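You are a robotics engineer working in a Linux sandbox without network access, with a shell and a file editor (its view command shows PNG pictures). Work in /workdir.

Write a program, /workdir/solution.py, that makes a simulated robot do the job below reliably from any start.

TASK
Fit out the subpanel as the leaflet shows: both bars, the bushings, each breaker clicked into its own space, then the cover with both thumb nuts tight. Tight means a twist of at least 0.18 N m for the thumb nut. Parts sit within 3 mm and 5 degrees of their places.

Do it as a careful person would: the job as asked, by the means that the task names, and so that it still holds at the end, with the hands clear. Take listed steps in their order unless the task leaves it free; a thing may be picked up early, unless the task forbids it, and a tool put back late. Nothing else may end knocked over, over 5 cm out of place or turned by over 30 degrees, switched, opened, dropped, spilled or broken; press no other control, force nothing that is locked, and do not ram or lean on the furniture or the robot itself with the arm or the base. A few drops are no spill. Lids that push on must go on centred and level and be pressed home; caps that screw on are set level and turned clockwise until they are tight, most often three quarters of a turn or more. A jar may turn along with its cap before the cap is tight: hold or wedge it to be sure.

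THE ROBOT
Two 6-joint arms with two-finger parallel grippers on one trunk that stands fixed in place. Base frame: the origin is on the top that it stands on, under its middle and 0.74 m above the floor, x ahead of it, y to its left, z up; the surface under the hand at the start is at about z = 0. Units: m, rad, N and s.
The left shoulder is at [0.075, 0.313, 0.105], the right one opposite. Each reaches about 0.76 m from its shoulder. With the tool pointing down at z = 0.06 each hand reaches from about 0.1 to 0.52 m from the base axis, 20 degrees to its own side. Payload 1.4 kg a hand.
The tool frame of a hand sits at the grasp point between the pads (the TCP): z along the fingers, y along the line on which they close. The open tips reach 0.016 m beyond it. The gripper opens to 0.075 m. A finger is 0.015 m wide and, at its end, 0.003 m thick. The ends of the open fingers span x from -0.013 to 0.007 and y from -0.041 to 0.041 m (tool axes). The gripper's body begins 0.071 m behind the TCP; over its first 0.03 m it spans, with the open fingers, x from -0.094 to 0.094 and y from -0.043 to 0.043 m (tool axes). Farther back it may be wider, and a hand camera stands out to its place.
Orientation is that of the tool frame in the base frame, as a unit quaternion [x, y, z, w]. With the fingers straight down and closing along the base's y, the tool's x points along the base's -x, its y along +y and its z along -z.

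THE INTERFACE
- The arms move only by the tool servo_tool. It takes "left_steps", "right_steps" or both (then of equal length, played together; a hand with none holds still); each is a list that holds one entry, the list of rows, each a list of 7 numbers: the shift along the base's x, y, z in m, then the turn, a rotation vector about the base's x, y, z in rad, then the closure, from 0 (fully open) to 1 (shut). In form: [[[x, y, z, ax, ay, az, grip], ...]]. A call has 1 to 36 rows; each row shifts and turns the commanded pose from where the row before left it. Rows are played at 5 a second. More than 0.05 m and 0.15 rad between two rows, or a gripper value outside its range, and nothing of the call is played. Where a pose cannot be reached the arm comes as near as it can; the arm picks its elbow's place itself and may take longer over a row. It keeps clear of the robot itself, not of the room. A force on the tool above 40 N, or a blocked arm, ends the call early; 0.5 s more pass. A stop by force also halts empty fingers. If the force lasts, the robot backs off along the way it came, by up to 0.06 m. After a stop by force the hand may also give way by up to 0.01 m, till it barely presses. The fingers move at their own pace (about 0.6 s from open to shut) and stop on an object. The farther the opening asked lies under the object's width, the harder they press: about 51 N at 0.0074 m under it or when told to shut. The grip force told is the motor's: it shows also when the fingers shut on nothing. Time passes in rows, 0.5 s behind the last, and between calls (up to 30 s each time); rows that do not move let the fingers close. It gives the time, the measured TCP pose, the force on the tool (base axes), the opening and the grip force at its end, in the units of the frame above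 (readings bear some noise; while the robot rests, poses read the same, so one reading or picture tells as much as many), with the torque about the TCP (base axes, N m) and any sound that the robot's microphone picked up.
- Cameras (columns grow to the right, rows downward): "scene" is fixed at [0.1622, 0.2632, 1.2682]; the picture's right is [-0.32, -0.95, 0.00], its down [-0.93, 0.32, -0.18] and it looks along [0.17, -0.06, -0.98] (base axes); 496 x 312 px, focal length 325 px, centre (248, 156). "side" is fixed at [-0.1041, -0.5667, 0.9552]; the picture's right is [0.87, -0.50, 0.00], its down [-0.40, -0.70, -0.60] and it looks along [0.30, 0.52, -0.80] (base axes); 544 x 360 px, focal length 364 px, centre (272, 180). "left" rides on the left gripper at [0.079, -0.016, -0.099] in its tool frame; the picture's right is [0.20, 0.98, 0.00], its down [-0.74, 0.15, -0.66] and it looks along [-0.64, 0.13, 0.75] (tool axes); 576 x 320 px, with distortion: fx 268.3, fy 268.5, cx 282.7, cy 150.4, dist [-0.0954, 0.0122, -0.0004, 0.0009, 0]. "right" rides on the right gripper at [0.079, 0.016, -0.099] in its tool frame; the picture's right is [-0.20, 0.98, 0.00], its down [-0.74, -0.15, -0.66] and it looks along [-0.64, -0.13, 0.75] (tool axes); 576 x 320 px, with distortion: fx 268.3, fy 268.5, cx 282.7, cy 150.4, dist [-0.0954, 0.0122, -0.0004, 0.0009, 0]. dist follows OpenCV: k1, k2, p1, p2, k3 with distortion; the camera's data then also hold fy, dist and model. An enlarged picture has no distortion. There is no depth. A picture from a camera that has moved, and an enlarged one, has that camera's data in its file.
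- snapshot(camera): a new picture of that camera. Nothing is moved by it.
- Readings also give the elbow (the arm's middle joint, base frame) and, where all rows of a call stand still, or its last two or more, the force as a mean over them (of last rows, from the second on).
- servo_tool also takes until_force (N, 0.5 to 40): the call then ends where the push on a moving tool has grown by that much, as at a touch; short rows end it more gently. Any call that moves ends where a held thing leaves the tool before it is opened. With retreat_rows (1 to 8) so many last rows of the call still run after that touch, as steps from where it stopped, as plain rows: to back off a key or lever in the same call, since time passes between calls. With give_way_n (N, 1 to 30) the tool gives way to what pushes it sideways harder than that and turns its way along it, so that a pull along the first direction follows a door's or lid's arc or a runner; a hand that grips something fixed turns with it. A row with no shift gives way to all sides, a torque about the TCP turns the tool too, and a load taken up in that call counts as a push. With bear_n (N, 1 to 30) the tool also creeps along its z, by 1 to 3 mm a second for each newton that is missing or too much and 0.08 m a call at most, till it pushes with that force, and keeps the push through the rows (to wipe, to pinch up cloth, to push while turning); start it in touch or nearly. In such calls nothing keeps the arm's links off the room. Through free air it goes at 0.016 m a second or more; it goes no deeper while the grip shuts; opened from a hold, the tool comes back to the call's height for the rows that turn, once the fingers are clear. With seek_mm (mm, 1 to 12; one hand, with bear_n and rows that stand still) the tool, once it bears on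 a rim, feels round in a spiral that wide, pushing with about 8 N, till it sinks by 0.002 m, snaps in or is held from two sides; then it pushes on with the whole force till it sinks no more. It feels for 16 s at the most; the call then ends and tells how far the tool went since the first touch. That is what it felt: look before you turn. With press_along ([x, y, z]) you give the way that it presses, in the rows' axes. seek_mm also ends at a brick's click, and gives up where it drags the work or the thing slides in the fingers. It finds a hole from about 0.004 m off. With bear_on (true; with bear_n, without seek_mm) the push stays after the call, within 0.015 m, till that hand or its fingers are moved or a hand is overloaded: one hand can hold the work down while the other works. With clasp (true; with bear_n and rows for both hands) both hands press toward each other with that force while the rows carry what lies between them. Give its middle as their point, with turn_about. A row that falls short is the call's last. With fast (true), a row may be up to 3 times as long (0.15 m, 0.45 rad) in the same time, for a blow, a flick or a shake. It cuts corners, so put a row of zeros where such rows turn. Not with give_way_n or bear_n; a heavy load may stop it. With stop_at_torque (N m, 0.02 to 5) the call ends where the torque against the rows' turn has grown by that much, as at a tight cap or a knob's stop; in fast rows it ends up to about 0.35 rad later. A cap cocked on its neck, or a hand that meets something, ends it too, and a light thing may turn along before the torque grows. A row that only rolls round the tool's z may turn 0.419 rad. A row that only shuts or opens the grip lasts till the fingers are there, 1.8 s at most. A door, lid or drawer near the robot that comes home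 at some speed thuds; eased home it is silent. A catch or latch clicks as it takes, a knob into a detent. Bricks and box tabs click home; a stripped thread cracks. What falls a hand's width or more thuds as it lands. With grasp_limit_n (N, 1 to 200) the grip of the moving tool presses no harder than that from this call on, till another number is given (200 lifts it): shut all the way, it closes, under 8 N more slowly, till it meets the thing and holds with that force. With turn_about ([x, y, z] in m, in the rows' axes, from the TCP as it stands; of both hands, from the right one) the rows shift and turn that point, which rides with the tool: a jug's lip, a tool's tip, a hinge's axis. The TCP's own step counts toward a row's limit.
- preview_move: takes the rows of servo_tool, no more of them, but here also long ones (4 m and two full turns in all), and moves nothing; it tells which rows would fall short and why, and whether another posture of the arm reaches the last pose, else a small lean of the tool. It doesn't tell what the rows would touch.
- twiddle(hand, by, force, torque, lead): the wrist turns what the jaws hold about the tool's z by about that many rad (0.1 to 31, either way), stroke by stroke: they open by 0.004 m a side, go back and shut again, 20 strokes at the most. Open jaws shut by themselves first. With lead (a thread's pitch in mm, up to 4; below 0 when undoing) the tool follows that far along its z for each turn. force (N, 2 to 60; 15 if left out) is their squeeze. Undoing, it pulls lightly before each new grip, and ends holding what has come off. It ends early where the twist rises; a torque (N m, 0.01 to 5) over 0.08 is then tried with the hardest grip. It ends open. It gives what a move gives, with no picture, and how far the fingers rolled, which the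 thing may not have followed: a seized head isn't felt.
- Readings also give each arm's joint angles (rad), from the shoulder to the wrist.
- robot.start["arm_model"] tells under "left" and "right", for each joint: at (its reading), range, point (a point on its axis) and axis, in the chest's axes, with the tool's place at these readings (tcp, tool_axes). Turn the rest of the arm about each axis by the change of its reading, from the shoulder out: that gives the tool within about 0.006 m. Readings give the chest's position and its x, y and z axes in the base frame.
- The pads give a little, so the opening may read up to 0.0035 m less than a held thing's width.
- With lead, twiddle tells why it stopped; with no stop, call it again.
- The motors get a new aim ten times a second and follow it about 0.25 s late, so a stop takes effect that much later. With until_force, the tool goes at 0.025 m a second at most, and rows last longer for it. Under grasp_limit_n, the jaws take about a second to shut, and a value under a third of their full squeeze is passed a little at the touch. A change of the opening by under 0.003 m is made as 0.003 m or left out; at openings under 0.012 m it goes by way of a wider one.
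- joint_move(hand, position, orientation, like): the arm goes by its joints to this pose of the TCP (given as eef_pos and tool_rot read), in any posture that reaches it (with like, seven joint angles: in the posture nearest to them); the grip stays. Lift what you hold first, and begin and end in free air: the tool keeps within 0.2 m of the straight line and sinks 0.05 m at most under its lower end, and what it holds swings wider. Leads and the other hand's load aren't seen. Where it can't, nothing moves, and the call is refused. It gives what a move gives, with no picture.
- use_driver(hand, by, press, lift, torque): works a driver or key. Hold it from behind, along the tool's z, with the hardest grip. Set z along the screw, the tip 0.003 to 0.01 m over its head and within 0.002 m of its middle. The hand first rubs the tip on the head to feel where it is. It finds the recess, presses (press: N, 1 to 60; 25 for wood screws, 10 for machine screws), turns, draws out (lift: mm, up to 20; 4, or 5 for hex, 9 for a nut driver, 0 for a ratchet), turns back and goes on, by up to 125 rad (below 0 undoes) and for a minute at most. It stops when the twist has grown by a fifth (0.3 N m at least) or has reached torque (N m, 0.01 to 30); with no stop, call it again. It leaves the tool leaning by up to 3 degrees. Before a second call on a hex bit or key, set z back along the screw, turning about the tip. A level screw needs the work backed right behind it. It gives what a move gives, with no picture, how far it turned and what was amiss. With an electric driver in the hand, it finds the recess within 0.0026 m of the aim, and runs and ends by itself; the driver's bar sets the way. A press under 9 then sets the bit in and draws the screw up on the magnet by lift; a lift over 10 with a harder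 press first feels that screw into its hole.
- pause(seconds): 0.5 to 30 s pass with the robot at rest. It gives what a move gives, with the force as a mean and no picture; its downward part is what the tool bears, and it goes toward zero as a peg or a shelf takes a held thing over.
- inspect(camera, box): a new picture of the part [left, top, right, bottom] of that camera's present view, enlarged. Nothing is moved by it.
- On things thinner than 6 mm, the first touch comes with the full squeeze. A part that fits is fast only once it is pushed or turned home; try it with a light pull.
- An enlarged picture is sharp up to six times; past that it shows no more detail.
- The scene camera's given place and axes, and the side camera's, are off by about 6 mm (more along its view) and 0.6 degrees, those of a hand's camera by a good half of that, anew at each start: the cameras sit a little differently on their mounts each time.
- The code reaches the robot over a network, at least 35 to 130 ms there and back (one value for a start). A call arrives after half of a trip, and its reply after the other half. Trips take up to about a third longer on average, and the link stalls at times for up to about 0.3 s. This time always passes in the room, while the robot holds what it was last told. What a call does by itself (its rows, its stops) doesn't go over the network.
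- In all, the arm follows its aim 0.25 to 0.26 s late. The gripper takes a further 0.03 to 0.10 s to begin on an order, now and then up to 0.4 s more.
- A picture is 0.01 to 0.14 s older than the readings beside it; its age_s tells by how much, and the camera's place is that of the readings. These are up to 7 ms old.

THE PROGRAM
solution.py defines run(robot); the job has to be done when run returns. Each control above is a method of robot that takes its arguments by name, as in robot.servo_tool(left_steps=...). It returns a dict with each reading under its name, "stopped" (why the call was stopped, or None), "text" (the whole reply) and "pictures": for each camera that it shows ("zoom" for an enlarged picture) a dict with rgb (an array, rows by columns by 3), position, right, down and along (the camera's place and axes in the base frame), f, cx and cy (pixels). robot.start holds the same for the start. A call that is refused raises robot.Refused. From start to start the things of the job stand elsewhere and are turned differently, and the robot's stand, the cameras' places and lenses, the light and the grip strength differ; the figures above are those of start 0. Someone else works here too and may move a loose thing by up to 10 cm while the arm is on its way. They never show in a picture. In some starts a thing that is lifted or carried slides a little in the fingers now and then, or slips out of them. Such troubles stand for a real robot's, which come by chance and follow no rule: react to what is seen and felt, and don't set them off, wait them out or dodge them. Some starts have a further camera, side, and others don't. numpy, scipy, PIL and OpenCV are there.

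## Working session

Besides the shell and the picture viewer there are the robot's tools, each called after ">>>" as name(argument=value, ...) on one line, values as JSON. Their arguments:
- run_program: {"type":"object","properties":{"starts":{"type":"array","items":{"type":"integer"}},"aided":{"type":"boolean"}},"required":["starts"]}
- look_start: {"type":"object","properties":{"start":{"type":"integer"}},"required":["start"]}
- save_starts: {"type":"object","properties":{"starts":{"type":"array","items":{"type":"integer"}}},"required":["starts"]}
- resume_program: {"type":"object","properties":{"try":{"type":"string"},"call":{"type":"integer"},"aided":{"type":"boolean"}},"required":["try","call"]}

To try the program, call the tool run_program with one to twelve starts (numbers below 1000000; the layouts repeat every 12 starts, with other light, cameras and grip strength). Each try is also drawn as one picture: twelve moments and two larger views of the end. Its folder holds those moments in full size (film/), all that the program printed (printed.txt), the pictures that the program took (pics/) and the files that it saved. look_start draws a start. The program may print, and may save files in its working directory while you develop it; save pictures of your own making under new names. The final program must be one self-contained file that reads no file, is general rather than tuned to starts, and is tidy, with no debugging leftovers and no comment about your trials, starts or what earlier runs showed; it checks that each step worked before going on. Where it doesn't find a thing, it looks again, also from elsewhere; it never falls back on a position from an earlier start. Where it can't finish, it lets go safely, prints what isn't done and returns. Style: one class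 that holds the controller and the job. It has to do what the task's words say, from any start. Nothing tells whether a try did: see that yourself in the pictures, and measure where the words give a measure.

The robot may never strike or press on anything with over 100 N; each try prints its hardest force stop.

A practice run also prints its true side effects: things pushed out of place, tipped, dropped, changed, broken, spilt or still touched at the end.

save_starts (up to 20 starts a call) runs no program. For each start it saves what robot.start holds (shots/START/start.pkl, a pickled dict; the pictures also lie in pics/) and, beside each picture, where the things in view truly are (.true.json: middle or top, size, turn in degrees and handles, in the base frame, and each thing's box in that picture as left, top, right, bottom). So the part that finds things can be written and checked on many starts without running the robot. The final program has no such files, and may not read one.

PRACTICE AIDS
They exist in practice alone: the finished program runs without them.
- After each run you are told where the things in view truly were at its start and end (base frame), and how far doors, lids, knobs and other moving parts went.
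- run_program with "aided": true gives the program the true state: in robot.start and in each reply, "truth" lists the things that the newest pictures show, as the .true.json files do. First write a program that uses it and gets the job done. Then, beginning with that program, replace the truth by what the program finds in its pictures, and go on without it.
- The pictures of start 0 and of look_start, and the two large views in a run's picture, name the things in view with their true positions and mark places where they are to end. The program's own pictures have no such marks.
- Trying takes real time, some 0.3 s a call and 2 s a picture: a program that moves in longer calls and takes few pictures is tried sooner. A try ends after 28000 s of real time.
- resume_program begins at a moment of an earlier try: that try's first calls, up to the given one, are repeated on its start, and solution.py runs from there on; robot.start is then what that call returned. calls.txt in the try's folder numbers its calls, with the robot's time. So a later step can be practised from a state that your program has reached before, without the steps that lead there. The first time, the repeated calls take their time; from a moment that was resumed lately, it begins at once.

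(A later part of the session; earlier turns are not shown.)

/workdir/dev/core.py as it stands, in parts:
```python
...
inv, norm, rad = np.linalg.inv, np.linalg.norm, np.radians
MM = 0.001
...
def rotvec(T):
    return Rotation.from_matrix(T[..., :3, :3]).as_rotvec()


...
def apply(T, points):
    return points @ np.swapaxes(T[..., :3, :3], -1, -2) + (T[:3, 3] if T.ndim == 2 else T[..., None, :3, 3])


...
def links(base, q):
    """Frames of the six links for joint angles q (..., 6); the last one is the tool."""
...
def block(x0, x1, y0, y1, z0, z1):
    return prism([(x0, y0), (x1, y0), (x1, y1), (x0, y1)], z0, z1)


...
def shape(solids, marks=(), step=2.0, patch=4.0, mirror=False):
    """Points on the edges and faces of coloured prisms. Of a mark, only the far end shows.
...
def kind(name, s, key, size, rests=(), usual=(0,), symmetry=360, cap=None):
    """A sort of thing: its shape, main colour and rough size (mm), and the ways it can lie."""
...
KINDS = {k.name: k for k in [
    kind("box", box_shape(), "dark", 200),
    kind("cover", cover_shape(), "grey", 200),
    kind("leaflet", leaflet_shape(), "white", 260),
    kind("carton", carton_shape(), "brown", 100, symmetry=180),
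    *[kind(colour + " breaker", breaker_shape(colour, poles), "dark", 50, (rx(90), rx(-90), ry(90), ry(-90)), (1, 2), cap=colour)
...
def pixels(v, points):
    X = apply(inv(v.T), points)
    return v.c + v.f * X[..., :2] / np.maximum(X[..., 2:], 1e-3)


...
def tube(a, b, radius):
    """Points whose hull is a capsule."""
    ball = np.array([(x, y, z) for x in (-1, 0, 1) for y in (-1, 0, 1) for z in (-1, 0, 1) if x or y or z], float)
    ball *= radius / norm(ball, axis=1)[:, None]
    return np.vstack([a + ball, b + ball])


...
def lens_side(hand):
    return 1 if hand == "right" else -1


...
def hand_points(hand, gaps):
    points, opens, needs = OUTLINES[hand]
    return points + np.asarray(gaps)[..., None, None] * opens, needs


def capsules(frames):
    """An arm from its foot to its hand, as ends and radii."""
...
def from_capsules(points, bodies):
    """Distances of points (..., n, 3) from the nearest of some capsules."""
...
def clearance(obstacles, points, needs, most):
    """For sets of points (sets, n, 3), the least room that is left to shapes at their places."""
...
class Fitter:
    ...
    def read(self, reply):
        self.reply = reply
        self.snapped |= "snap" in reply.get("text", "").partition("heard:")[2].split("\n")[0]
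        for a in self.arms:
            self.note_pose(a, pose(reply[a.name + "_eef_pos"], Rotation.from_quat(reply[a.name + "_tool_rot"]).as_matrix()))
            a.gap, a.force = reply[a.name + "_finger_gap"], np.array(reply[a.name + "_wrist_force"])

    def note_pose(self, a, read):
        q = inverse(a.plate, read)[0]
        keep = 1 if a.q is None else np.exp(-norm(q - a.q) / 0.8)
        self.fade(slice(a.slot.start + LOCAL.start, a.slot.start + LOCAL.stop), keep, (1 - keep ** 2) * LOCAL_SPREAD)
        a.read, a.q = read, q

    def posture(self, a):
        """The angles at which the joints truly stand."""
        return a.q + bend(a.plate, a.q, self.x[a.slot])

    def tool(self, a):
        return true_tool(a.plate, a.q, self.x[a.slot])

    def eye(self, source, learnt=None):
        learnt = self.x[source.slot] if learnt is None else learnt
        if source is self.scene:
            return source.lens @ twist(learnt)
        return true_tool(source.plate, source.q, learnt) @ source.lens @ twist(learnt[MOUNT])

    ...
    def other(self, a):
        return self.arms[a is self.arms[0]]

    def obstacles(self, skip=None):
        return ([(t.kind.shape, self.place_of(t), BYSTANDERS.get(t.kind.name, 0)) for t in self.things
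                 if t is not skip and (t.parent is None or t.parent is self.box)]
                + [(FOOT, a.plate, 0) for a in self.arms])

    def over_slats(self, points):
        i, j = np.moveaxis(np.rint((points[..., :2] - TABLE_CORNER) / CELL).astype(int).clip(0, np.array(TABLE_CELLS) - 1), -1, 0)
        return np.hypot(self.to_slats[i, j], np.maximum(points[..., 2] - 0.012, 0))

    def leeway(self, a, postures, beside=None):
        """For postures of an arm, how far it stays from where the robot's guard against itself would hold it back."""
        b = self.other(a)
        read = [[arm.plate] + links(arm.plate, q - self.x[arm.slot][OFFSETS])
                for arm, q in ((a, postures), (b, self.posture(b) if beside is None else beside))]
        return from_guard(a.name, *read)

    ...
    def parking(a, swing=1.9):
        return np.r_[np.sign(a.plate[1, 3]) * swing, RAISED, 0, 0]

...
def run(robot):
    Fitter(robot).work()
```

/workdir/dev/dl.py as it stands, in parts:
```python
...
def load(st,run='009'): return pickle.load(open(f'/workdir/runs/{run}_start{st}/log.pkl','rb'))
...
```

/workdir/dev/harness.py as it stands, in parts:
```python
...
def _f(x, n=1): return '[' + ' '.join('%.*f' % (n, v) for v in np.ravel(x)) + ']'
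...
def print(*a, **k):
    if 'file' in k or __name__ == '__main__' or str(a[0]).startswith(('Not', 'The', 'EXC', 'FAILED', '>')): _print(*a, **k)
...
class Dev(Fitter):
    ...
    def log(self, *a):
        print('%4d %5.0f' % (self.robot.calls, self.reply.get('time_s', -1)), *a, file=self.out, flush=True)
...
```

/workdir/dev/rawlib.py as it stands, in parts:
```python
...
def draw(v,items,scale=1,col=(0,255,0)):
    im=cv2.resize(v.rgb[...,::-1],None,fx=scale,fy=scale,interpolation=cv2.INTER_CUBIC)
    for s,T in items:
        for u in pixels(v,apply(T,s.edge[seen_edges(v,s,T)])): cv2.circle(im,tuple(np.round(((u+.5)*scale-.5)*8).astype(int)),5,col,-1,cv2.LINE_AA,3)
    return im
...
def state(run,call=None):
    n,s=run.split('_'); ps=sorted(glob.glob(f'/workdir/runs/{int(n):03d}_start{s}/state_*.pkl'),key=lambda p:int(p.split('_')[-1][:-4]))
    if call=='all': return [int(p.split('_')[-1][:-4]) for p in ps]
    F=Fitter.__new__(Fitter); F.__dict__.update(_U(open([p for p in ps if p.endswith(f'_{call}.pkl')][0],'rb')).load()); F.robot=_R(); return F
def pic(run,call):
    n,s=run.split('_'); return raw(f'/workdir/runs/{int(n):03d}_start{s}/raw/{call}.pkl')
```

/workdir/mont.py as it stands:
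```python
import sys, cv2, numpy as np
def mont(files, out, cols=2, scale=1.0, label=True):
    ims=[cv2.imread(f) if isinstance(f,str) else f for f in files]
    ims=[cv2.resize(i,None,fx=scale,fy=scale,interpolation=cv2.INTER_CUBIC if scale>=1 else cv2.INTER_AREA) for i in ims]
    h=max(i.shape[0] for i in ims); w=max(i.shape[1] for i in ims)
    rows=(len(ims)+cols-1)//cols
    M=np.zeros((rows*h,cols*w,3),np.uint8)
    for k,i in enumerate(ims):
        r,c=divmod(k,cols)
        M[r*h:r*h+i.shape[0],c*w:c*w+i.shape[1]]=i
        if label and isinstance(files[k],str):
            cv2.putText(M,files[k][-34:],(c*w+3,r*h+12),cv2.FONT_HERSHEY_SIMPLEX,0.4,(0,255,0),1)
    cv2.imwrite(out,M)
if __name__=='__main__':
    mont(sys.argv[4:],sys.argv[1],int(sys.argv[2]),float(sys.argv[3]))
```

View /workdir/v/a.png

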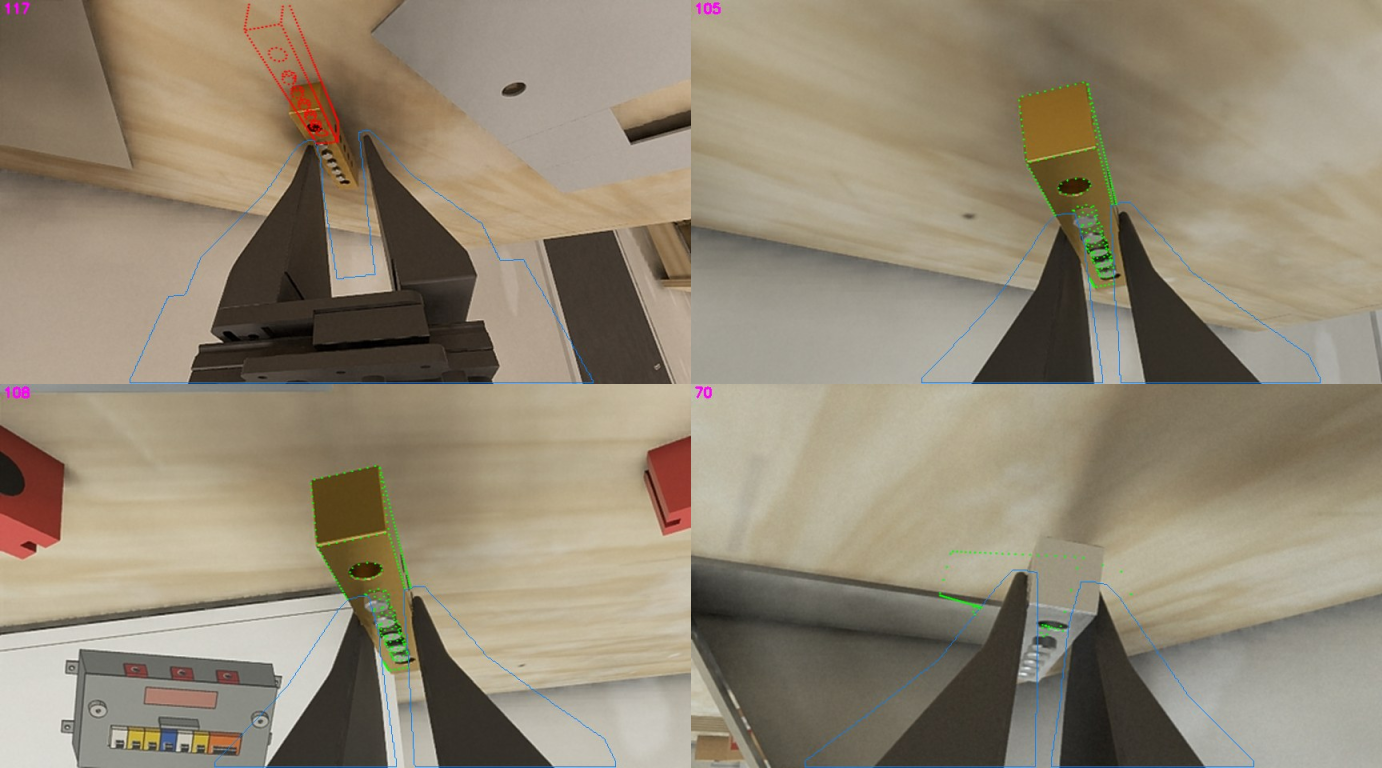

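```bash
cd /workdir/dev; cat >> rawlib.py <<'E'
def moves(run):
    n,s=run.split('_'); f=open(f'/workdir/runs/{int(n):03d}_start{s}/moves.pkl','rb'); calls=[int(l.split()[0]) for l in open(f'/workdir/runs/{int(n):03d}_start{s}/log.txt') if '   mv ' in l]
    return {c:NS(**dict(zip('name r0 P read force stop o'.split(),pickle.load(f)))) for c in calls}
def why(F,a,Q,gap,skip=None,lim=0.012):
    frames,b=links(a.base,Q),F.other(a); local,needs=hand_points(a.name,gap); points,bodies=apply(frames[6],local),capsules(frames); o={'leeway':F.leeway(a,Q,F.parking(b))}
    if a.held and a.held is not skip:
        skin=apply(a.held.T,a.held.kind.skin); S=apply(frames[6],skin); points,needs=np.concatenate([points,S],1),np.r_[needs,0.02*norm(skin,axis=1)]
    o['table']=3*(points[...,2]-needs).min(1); o['slats']=(F.over_slats(points)-needs).min(1)
    for i,(s,T,e) in enumerate(F.obstacles(skip)):
        nm=next((k.name for k in KINDS.values() if k.shape is s),'foot')+str(i); o[nm]=clearance([(s,T,e)],points,needs,0.025)
        if o[nm][0]<lim: d=clearance([(s,T,e)],points[0][:,None],np.zeros(1),0.03); j=d.argmin(); print('   ',nm,'nearest tool point',_f(apply(inv(frames[6][0]),points[0,j])/MM,0),'at %.1f'%(d[j]/MM),'in thing',_f(apply(inv(T),points[0,j])/MM,0))
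    return {k:_f(v/MM) for k,v in o.items() if v.min()<lim}
E
cat > /tmp/a.py <<'E'
exec(open('/workdir/dev/rawlib.py').read())
F=state('33_141',86); M=moves('33_141'); a=F.arms[1]
for c in(109,110,112):
    F.note_pose(a,M[c].read); print(c,_f(F.tool(a)[:3,2],2),_f(F.tool(a)[:3,0],2),why(F,a,F.posture(a)[None],0.013,lim=0.024))
print([(t.kind.name,_f(t.T[:3,3]/MM,0),_f(np.degrees(rotvec(t.T)),0)) for t in F.things if t.kind.name in('leaflet','cover')])
v=pic('33_141',107); cv2.imwrite('/tmp/1.png',draw(v,[(k.shape,T) for k,T,_,_ in v.d.things]))
n=sorted(int(p.split('/')[-1][:-4]) for p in glob.glob('/workdir/runs/033_start141/raw/*.pkl')); w=pic('33_141',next(x for x in n if x>114)); im=draw(w,[(k.shape,T) for k,T,_,_ in w.d.things if k.name in('leaflet','box')]); u=pixels(w,np.array([.42,-.14,.1])).astype(int)
mont.mont([cv2.imread('/tmp/1.png'),im[max(0,u[1]-330):u[1]+250,u[0]-350:u[0]+350]],'/workdir/v/a.png',2,1)
E
python3 /tmp/a.py; grep "obs grba" ../runs/033_start141/log.txt | awk '$1>=104 && $1<=124' | cut -c1-150
```

```text
    box1 nearest tool point [100 16 -91] at 5.3 in thing [36 137 54]
109 [0.53 0.16 -0.83] [-0.80 -0.21 -0.56] {'box1': '[-1.1]'}
    box1 nearest tool point [100 16 -91] at 3.9 in thing [36 138 49]
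110 [0.53 0.16 -0.83] [-0.80 -0.21 -0.56] {'box1': '[-2.4]'}
    box1 nearest tool point [100 32 -107] at 4.4 in thing [21 149 57]
112 [0.52 0.17 -0.83] [-0.81 -0.21 -0.55] {'table': '[15.6]', 'box1': '[-2.5]'}
[('leaflet', '[630 -320 0]', '[0 0 6]'), ('cover', '[234 108 11]', '[1 3 -176]')]
 105   142   obs grba H True n225 m0.68 s6 [-0.9 0.6 -1.4][-5.1 -4.7 -14.7]  true-err [2 -2 -2] tilt 7
 108   146   obs grba H True n223 m0.68 s1 [0.2 0.1 -0.4][0.7 0.5 0.5]  true-err [2 -2 0] tilt 1
```

```bash
cd /workdir/dev; cat > /tmp/a.py <<'E'
exec(open('/workdir/dev/rawlib.py').read())
ims=[]
for r in('33_141','33_138','33_143','33_136'):
  n,s=r.split('_'); M=moves(r); cs=[int(l.split()[0]) for l in open(f'/workdir/runs/0{n}_start{s}/log.txt') if 'PIC scene' in l]; S=state(r,'all'); got=0
  for c in cs[3::2]:
    F=state(r,min(S,key=lambda x:abs(x-c))); v=pic(r,c)
    for a in F.arms:
        m=[k for k in M if k<c and M[k].name==a.name]
        if not m: continue
        F.note_pose(a,M[max(m)].read); L=F.eye(a); u=pixels(v,L[:3,3])
        if (u<60).any() or (u>np.array(v.blind.shape[::-1])-60).any() or got>=4 or L[2,3]>.2: continue
        ray=v.T[:3,3]-L[:3,3]; 
        if from_capsules(L[:3,3]+np.linspace(.03,.5,30)[:,None]*ray/norm(ray),capsules(links(a.base,F.posture(a)))).min()<.01: continue
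        u=u.astype(int); sc=4; im=cv2.resize((255*(v.rgb[u[1]-45:u[1]+45,u[0]-45:u[0]+45,::-1]/255)**.6).astype(np.uint8),None,fx=sc,fy=sc,interpolation=cv2.INTER_CUBIC)
        px=lambda P:((pixels(v,P)-u+45.5)*sc).astype(np.int32)
        B=apply(L,block(-14,14,-14,14,-25,0))
        for i,j in[(i,(i+1)%4) for i in range(4)]+[(4+i,4+(i+1)%4) for i in range(4)]+[(i,i+4) for i in range(4)]: cv2.line(im,px(B[i]),px(B[j]),(0,255,0),1)
        cam=np.array([0.084,0.016*lens_side(a.name),-0.107]); cv2.polylines(im,[cv2.convexHull(px(apply(F.tool(a),tube(cam,cam,.022))))],True,(0,0,255),1); cv2.line(im,px(apply(F.tool(a),cam)),px(apply(F.tool(a),np.array([-.01,0,-.12]))),(255,0,0),1)
        ims.append(im); got+=1
mont.mont(ims[:12],'/workdir/v/a.png',4,1)
E
python3 /tmp/a.py
```

```text
(no output)
```

```bash
cd /workdir; wc -l src/*.py; cat src/a_base.py src/b_shapes.py
```

```text
   180 src/a_base.py
   200 src/b_shapes.py
   166 src/c_view.py
   281 src/d_find.py
   260 src/e_body.py
   265 src/f_sense.py
   317 src/g_move.py
   437 src/h_job.py
  2106 total
"""Fit out a subpanel with two arms: bars, bushings, breakers, cover and thumb nuts."""
import re
from contextlib import suppress
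from types import SimpleNamespace as NS

import cv2
import numpy as np
from scipy.optimize import least_squares
from scipy.spatial.transform import Rotation

cv2.setNumThreads(1)
inv, norm, rad = np.linalg.inv, np.linalg.norm, np.radians
MM = 0.001
HANDS = ("left", "right")
UP = np.array([0.0, 0.0, 1.0])


# ---------------------------------------------------------------- rigid motions

def rot(vector):
    return cv2.Rodrigues(np.asarray(vector, float))[0]


def rotvec(T):
    return Rotation.from_matrix(T[..., :3, :3]).as_rotvec()


def pose(p=(0, 0, 0), R=None):
    T = np.eye(4)
    T[:3, 3] = p
    if R is not None:
        T[:3, :3] = R
    return T


def turn(axis, angle):
    """Rotation about x, y or z (0, 1, 2) as 4 x 4; the angle may be an array."""
    angle = np.asarray(angle, float)
    T = np.zeros(angle.shape + (4, 4))
    i, j = (axis + 1) % 3, (axis + 2) % 3
    T[..., axis, axis] = T[..., 3, 3] = 1
    T[..., i, i] = T[..., j, j] = np.cos(angle)
    T[..., j, i] = np.sin(angle)
    T[..., i, j] = -T[..., j, i]
    return T


def rx(degrees):
    return turn(0, rad(degrees))


def ry(degrees):
    return turn(1, rad(degrees))


def rz(degrees):
    return turn(2, rad(degrees))


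def mm(x=0, y=0, z=0):
    return pose(np.array([x, y, z]) * MM)


def twist(x):
    return pose(x[:3], rot(x[3:6]))


def untwist(T):
    return np.r_[T[:3, 3], rotvec(T)]


def apply(T, points):
    return points @ np.swapaxes(T[..., :3, :3], -1, -2) + (T[:3, 3] if T.ndim == 2 else T[..., None, :3, 3])


def shifted(T, shift):
    T = T.copy()
    T[..., :3, 3] += shift
    return T


def distance(A, B):
    """Shift (m) and turn (degrees) between two poses."""
    return norm(A[:3, 3] - B[:3, 3]), np.degrees(norm(rotvec(inv(A) @ B)))


def between(A, B, share):
    return pose(A[:3, 3] + share * (B[:3, 3] - A[:3, 3]), rot(share * rotvec(B @ inv(A))) @ A[:3, :3])


def spread(*sizes):
    """A covariance of poses from three shifts (mm) and three turns (degrees)."""
    return np.diag(np.array(sizes) * np.repeat([MM, rad(1)], 3)) ** 2


# ---------------------------------------------------------------- the arm

SHOULDER_OUT, SHOULDER_UP = 0.02, 0.105
UPPER_ARM, FOREARM, FOREARM_BEND, WRIST_LINK = 0.264, 0.25224, 0.2402, 0.074
WRIST_TO_TCP = np.array([0.044, 0.0, 0.1663])
JOINT_LOW = np.array([-2.58, -1.536, 0.035, -1.536, -1.536, -2.059])
JOINT_HIGH = np.array([2.58, 2.059, 3.054, 1.536, 1.536, 2.059])
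DOWN, RAISED = ry(180), (-0.2, 1.5, 1.3)


def links(base, q):
    """Frames of the six links for joint angles q (..., 6); the last one is the tool."""
    q = np.asarray(q, float)
    steps = ((2, q[..., 0], (0, 0, 0)),
             (1, q[..., 1], (SHOULDER_OUT, 0, SHOULDER_UP)),
             (1, q[..., 2] - FOREARM_BEND, (0, 0, UPPER_ARM)),
             (1, q[..., 3] + FOREARM_BEND, (0, 0, FOREARM)),
             (0, q[..., 4], (0, 0, WRIST_LINK)),
             (2, q[..., 5], (0, 0, 0)))
    frames, T = [], base
    for axis, angle, offset in steps:
        T = T @ pose(offset) @ turn(axis, angle)
        frames.append(T)
    return frames + [T @ pose(WRIST_TO_TCP)]


def forward(base, q):
    return links(base, q)[-1]


def upper_limits(elbow):
    """The wrist bends down the less, the straighter the elbow is."""
    return JOINT_HIGH - np.multiply.outer(0.07 / (np.maximum(elbow, 0.45) - 0.1), np.eye(6)[3])


def inverse(base, T, offsets=0):
    """Joint angles for tool poses T, and how far (rad) they stay from the limits."""
    T = inv(base) @ T
    R = T[..., :3, :3]
    x, y, z = np.moveaxis(T[..., :3, 3] - R @ WRIST_TO_TCP, -1, 0)
    q1 = np.arctan2(y, x)
    c, s = np.cos(q1), np.sin(q1)
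    across = c[..., None] * R[..., 1, :] - s[..., None] * R[..., 0, :]
    pitch = np.arctan2(c * R[..., 0, 2] + s * R[..., 1, 2], R[..., 2, 2]) % (2 * np.pi)
    out = np.hypot(x, y) - SHOULDER_OUT - WRIST_LINK * np.sin(pitch)
    up = z - SHOULDER_UP - WRIST_LINK * np.cos(pitch)
    cosine = (out ** 2 + up ** 2 - UPPER_ARM ** 2 - FOREARM ** 2) / (2 * UPPER_ARM * FOREARM)
    elbow = np.arccos(np.clip(cosine, -1, 1))
    q2 = np.arctan2(out, up) - np.arctan2(FOREARM * np.sin(elbow), UPPER_ARM + FOREARM * np.cos(elbow))
    q3 = elbow + FOREARM_BEND
    q = np.stack([q1, q2, q3, pitch - q2 - q3, -np.arcsin(np.clip(across[..., 2], -1, 1)),
                  np.arctan2(across[..., 0], across[..., 1])], -1)
    margin = np.minimum(q - offsets - JOINT_LOW, upper_limits(q3) - q + offsets).min(-1)
    return q, np.minimum(margin, (0.97 - cosine) * 2)


# What is learnt about an arm: its joints' offsets and give, its base's error, the error that is left, the camera's seat, the load.
OFFSETS, GIVE, BASE, LOCAL, MOUNT, LOAD = slice(0, 6), slice(6, 10), slice(10, 16), slice(16, 22), slice(22, 28), 28
LOCAL_SPREAD = spread(0.6, 0.6, 0.6, 0.25, 0.25, 0.25)
ARM_GUESS = np.r_[np.zeros(6), rad([0.06, 0.14, 0.35, 0.5]), 0, 0, 0, 0, rad(-0.9), np.zeros(14)]
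ARM_DOUBT = np.diag(np.r_[rad([1.0, 1.0, 1.0, 3.0, 1.6, 1.6, 0.04, 0.07, 0.2, 0.2]) ** 2, np.diag(spread(20, 15, 10, 0.6, 0.7, 0.2)),
                          np.diag(LOCAL_SPREAD), np.diag(spread(3, 3, 6, 0.3, 0.3, 0.3)), 0])


def bend(base, q, learnt):
    """How far (rad) the joints truly stand from their readings."""
    frames = links(base, q)
    at = [T[:3, 3] for T in frames]
    masses = [(1, (at[1] + at[2]) / 2, 1.2), (2, (at[2] + at[3]) / 2, 1.0), (3, at[4], 0.5),
              (4, at[5] + 0.066 * frames[5][:3, 2], 0.9), (4, at[6], learnt[LOAD])]
    torques = []
    for joint, axis in ((1, 1), (2, 1), (3, 1), (4, 0)):
        x, y, _ = sum(mass * (centre - at[joint]) for link, centre, mass in masses if link >= joint)
        torques.append(9.8 * (x * frames[joint][1, axis] - y * frames[joint][0, axis]))
    return learnt[OFFSETS] + np.r_[0, learnt[GIVE] * torques, 0]


def true_tool(base, q, learnt):
    """Where the tool truly is when the joints read q."""
    return forward(base @ twist(learnt[BASE]), q + bend(base, q, learnt)) @ twist(learnt[LOCAL])


def rates(function, x):
    """How the values of a function change with each of its arguments."""
    return np.array([function(x + step) - function(x) for step in 1e-5 * np.eye(len(x))]).T / 1e-5


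# ---------------------------------------------------------------- shapes (sizes in mm)

def prism(outline, low, high, axis=2):
    """Corners (m) of a convex outline drawn out along an axis."""
    outline = np.array(outline, float)
    ends = [np.c_[outline, np.full(len(outline), h)] for h in (low, high)]
    return np.roll(np.vstack(ends), axis + 1, 1) * MM


def block(x0, x1, y0, y1, z0, z1):
    return prism([(x0, y0), (x1, y0), (x1, y1), (x0, y1)], z0, z1)


def ring(x, y, radius, corners=12):
    a = np.arange(corners) * 2 * np.pi / corners
    return np.c_[x + radius * np.cos(a), y + radius * np.sin(a)]


def faces(solid):
    """Outward normals of a prism's sides, then of its two ends."""
    k = len(solid) // 2
    sides = np.cross(np.roll(solid[:k], -1, 0) - solid[:k], solid[k:] - solid[:k])
    sides *= np.sign(((solid[:k] - solid.mean(0)) * sides).sum(1))[:, None]
    along = solid[k] - solid[0]
    normals = np.vstack([sides, along, -along])
    return normals / norm(normals, axis=1)[:, None]


def planes(solid):
    k, normals = len(solid) // 2, faces(solid)
    return np.c_[normals, -(normals * solid[list(range(k)) + [k, 0]]).sum(1)]


def inside(hulls, points):
    return np.any([(points @ p[:, :3].T + p[:, 3]).max(1) < 0 for p in hulls], 0)


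def shape(solids, marks=(), step=2.0, patch=4.0, mirror=False):
    """Points on the edges and faces of coloured prisms. Of a mark, only the far end shows.

    The upright faces of a mirror-like thing take on the table's colour, so they count for less.
    """
    hulls = [planes(s) for s, _ in solids]
    edges, spots = [], []
    for index, (solid, colour) in enumerate(list(solids) + list(marks)):
        k, N, flat = len(solid) // 2, faces(solid), index >= len(solids)
        for i in range(k):
            j = (i + 1) % k
            lines = [(k + i, k + j, N[k] if flat else N[i], N[k])]
            if not flat:
                lines += [(i, j, N[i], N[k + 1]), (i, k + i, N[i], N[(i - 1) % k])]
            for a, b, n1, n2 in lines:
                along = solid[b] - solid[a]
                count = max(1, round(norm(along) / (step * MM)))
                edges += [np.r_[solid[a] + along * t, along / norm(along), n1, n2, flat]
                          for t in (np.arange(count) + 0.5) / count]
        if colour and not flat:
            hull = planes(solid)
            for plane, corner in zip(hull, solid[list(range(k)) + [k, 0]]):
                on = solid[np.abs(solid @ plane[:3] + plane[3]) < 1e-6]
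                u = (on[1] - on[0]) / norm(on[1] - on[0])
                axes = np.array([u, np.cross(plane[:3], u)])
                low, high = ((on - corner) @ axes.T).min(0), ((on - corner) @ axes.T).max(0)
                counts = np.maximum(1, np.round((high - low) / (patch * MM))).astype(int)
                grid = np.stack(np.meshgrid(*[(np.arange(n) + 0.5) / n for n in counts]), -1).reshape(-1, 2)
                points = corner + (low + grid * (high - low)) @ axes
                points = points[inside([hull], points - 1e-5 * plane[:3]) & ~inside(hulls, points + 1e-4 * plane[:3])]
                tint = np.full(len(points), COLOURS.index(colour))
                for mark, other in marks:
                    if other and faces(mark)[-2] @ plane[:3] > 0.9:
                        tint[inside([planes(mark)], points - 1e-4 * plane[:3])] = COLOURS.index(other)
                area = np.prod((high - low) / counts) * (0.1 if mirror and abs(plane[2]) < 0.5 else 1)
                spots += [np.r_[p, plane[:3], area, t] for p, t in zip(points, tint)]
    E, S = np.array(edges), np.array(spots)
    P, N1, N2, flat = E[:, :3], E[:, 6:9], E[:, 9:12], E[:, 12] > 0
    one, two, both = (inside(hulls, P + 1e-4 * d) for d in (N1 - N2, N2 - N1, N1 + N2))
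    E = E[flat | ~(one | two | both) | ((one ^ two) & both)]
    corners = np.vstack([s for s, _ in solids])
    if mirror:
        E = E[(E[:, 2] > 14 * MM) | (np.arange(len(E)) % 3 == 0)]
    return NS(solids=[s for s, _ in solids], hulls=hulls, corners=corners,
              centre=(corners.min(0) + corners.max(0)) / 2,
              edge=E[:, :3], along=E[:, 3:6], side1=E[:, 6:9], side2=E[:, 9:12],
              rounded=((E[:, 6:9] * E[:, 9:12]).sum(1) > 0.8) & (E[:, 12] == 0),
              spot=S[:, :3], facing=S[:, 3:6], area=S[:, 6], tint=S[:, 7].astype(int))


COLOURS = ["wood", "dark", "grey", "white", "red", "orange", "yellow", "blue", "brass", "brown", "any"]
PITCH, RAIL_X, RAIL_TOP, RIM = 25.4, 26.0, 12.0, 62.0
BAR_X, BAR_Y, BAR_SEAT = -51.0, 58.0, 26.0
WALL_X, NOTCHES, NOTCH_SEAT = -93.5, (70.0, 0.0, -70.0), 36.0
POST_X, POST_Y, POST_TOP, THREAD = -35.0, 126.0, 77.0, 5.5


def box_shape():
    steel = [block(-95, 95, -145, 145, 0, 3), block(92, 95, -145, 145, 3, RIM), block(-95, -92, -145, 145, 3, 40)]
    cuts = [-145, -82, -58, -12, 12, 58, 82, 145]
    steel += [block(-95, -92, cuts[i], cuts[i + 1], 40, RIM) for i in (0, 2, 4, 6)]
    dark, small = [block(RAIL_X - 44, RAIL_X + 44, -109, 109, 3, RAIL_TOP)], []
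    for s in (-1, 1):
        steel.append(block(-92, 92, s * 142, s * 145, 3, RIM))
        lip = [(RAIL_TOP, 37.5), (18, 37.5), (22, 40.5), (22, 44), (RAIL_TOP, 44)]
        dark.append(prism([(z, RAIL_X + s * x) for z, x in lip], -109, 109, 1))
        small.append(block(BAR_X - 7.8, BAR_X + 7.8, s * BAR_Y - 45.8, s * BAR_Y + 45.8, 3, BAR_SEAT))
        small += [prism(ring(BAR_X, s * BAR_Y + y, 2.8), BAR_SEAT, 36) for y in (-32, 32)]
        small += [prism(ring(POST_X, s * POST_Y, 6.5, 16), 3, 61), prism(ring(POST_X, s * POST_Y, 3), 61, POST_TOP)]
    for y in (np.arange(8) - 3.5) * PITCH:
        small += [block(40, 56, y - 0.9, y + 0.9, RAIL_TOP, 23), block(-4, 8, y - 0.9, y + 0.9, RAIL_TOP, 22)]
    return shape([(s, "any") for s in steel] + [(s, "dark") for s in dark] + [(s, None) for s in small],
                 step=3.0, patch=12.0)


def breaker_shape(colour, poles):
    half = poles * PITCH / 2 - 0.4
    solids = [(block(-37, 37, -half, half, 13, 46), "dark"), (block(-20, 20, 0.1 - half, half - 0.1, 46, 60), colour)]
    middles = (np.arange(poles) - (poles - 1) / 2) * PITCH
    for y in middles:
        solids.append((block(2.7, 10.7, y - 6, y + 6, 60, 69), "dark"))
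    for s in (-1, 1):
        foot = [(3.1 + middles[-1], 0), (half - 2, 0), (half, 3), (half, 13), (1.5 + middles[-1], 13), (1.5 + middles[-1], 4)]
        solids.append((prism([(s * y, z) for y, z in foot], -37, 37, 0), "dark"))
    if poles > 1:
        solids.append((block(-37, 37, -11, 11, 0, 13), "dark"))
    return shape(solids, [(prism(ring(-28.5, y, 3.5, 6), 46, 48), None) for y in middles])


def bushing_shape():
    solids = [(block(-11.5, 11.5, -2, 2, 6.5, 26), "red")]
    solids += [(prism([(s * 3.7, 0), (s * 8, 0), (s * 8, 26), (s * 2, 26), (s * 2, 4)], -16, 16, 0), "red") for s in (-1, 1)]
    return shape(solids, [(prism(ring(14, 0, 6.1, 16), 0, s * 8, 1), "dark") for s in (-1, 1)], step=1.5, patch=3.0)


def bar_shape(colour):
    screws = [(prism(ring(x, 0, 2.9, 8), 15, 17.6), None) for x in range(-20, 21, 10)]
    holes = [(prism(ring(x, 0, 3.6), 0, 15), "dark") for x in (-32, 32)]
    return shape([(block(-45, 45, -7, 7, 0, 15), colour)] + screws, holes, step=1.5, patch=3.5, mirror=colour == "grey")


def nut_shape():
    return shape([(prism(ring(0, 0, 13, 32), 3, 15), "grey"), (prism(ring(0, 0, 7, 8), 0, 3), None)],
                 [(prism(ring(0, 0, 3.3, 16), 3, 15), "dark")], step=1.2, patch=2.5, mirror=True)


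def cover_shape():
    sheet = [block(-97, 4.5, -147, 147, 0, 2), block(47.6, 97, -147, 147, 0, 2),
             block(4.5, 47.6, 103.7, 147, 0, 2), block(4.5, 47.6, -147, -103.7, 0, 2), block(-18, -10, -30, 30, 2, 22)]
    marks = [(prism(ring(POST_X, s * POST_Y, 4), 0, 2), None) for s in (-1, 1)]
    marks += [(block(-78.6, -44.7, -55, 55, 0, 2), "white"), (block(-63.7, -44.7, -55, 55, 0, 2), "red")]
    return shape([(s, "grey") for s in sheet], marks, step=3.0, patch=9.0)


def leaflet_shape():
    return shape([(prism([(1, -96), (264, 42), (263, 44), (0, -94)], -210, 210, 1), "any")], step=8.0, patch=22.0)


def carton_shape():
    return shape([(block(-45, 45, -65, 65, 0, 70), "brown")], step=4.0, patch=12.0)


def resting(s, turned):
    """The pose of a shape that lies on the table, turned so, with its middle over the origin."""
    corners = apply(turned, s.corners)
    return shifted(turned, -np.r_[apply(turned, s.centre)[:2], corners[:, 2].min()])


def settled(k, T):
    """The nearest pose in which a thing lies flat on the table."""
    rest = max(k.rests, key=lambda r: r[2, :3] @ T[2, :3])
    R = T[:3, :3] @ rest[:3, :3].T
    return shifted(turn(2, np.arctan2(R[1, 0] - R[0, 1], R[0, 0] + R[1, 1])) @ rest, apply(T, k.shape.centre) * [1, 1, 0])


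def kind(name, s, key, size, rests=(), usual=(0,), symmetry=360, cap=None):
    """A sort of thing: its shape, main colour and rough size (mm), and the ways it can lie."""
    def yaws(rest, step):
        if name == "box":
            return range(-42, 43, step)
        return range(0, symmetry if rest == 0 else 360 if cap or name == "bushing" else 180, step)
    rests = [resting(s, turned) for turned in (np.eye(4), *rests)]
    if name == "cover":
        rests = [shifted(rests[0], 10 * MM * UP)]
    return NS(name=name, family=name.split()[-1], shape=s, key=key, size=size * MM, symmetry=symmetry, cap=cap,
              rests=rests, usual=usual, yaws=yaws)


KINDS = {k.name: k for k in [
    kind("box", box_shape(), "dark", 200),
    kind("cover", cover_shape(), "grey", 200),
    kind("leaflet", leaflet_shape(), "white", 260),
    kind("carton", carton_shape(), "brown", 100, symmetry=180),
    *[kind(colour + " breaker", breaker_shape(colour, poles), "dark", 50, (rx(90), rx(-90), ry(90), ry(-90)), (1, 2), cap=colour)
      for colour, poles in (("orange", 2), ("yellow", 1), ("blue", 1), ("white", 1))],
    kind("bushing", bushing_shape(), "red", 22, (rx(90), rx(180), ry(90)), symmetry=180),
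    kind("ground bar", bar_shape("brass"), "brass", 30, (rx(90), rx(-90), rx(180)), symmetry=180),
    kind("neutral bar", bar_shape("grey"), "grey", 30, (rx(90), rx(-90), rx(180)), symmetry=180),
    kind("nut", nut_shape(), "grey", 22, (rx(90),), symmetry=1)]}
MASS = {"cover": 0.5, "breaker": 0.12, "bar": 0.1}
SLAB = shape([(block(-97, 97, -147, 147, 0, 20), "grey")], step=50, patch=50)
```

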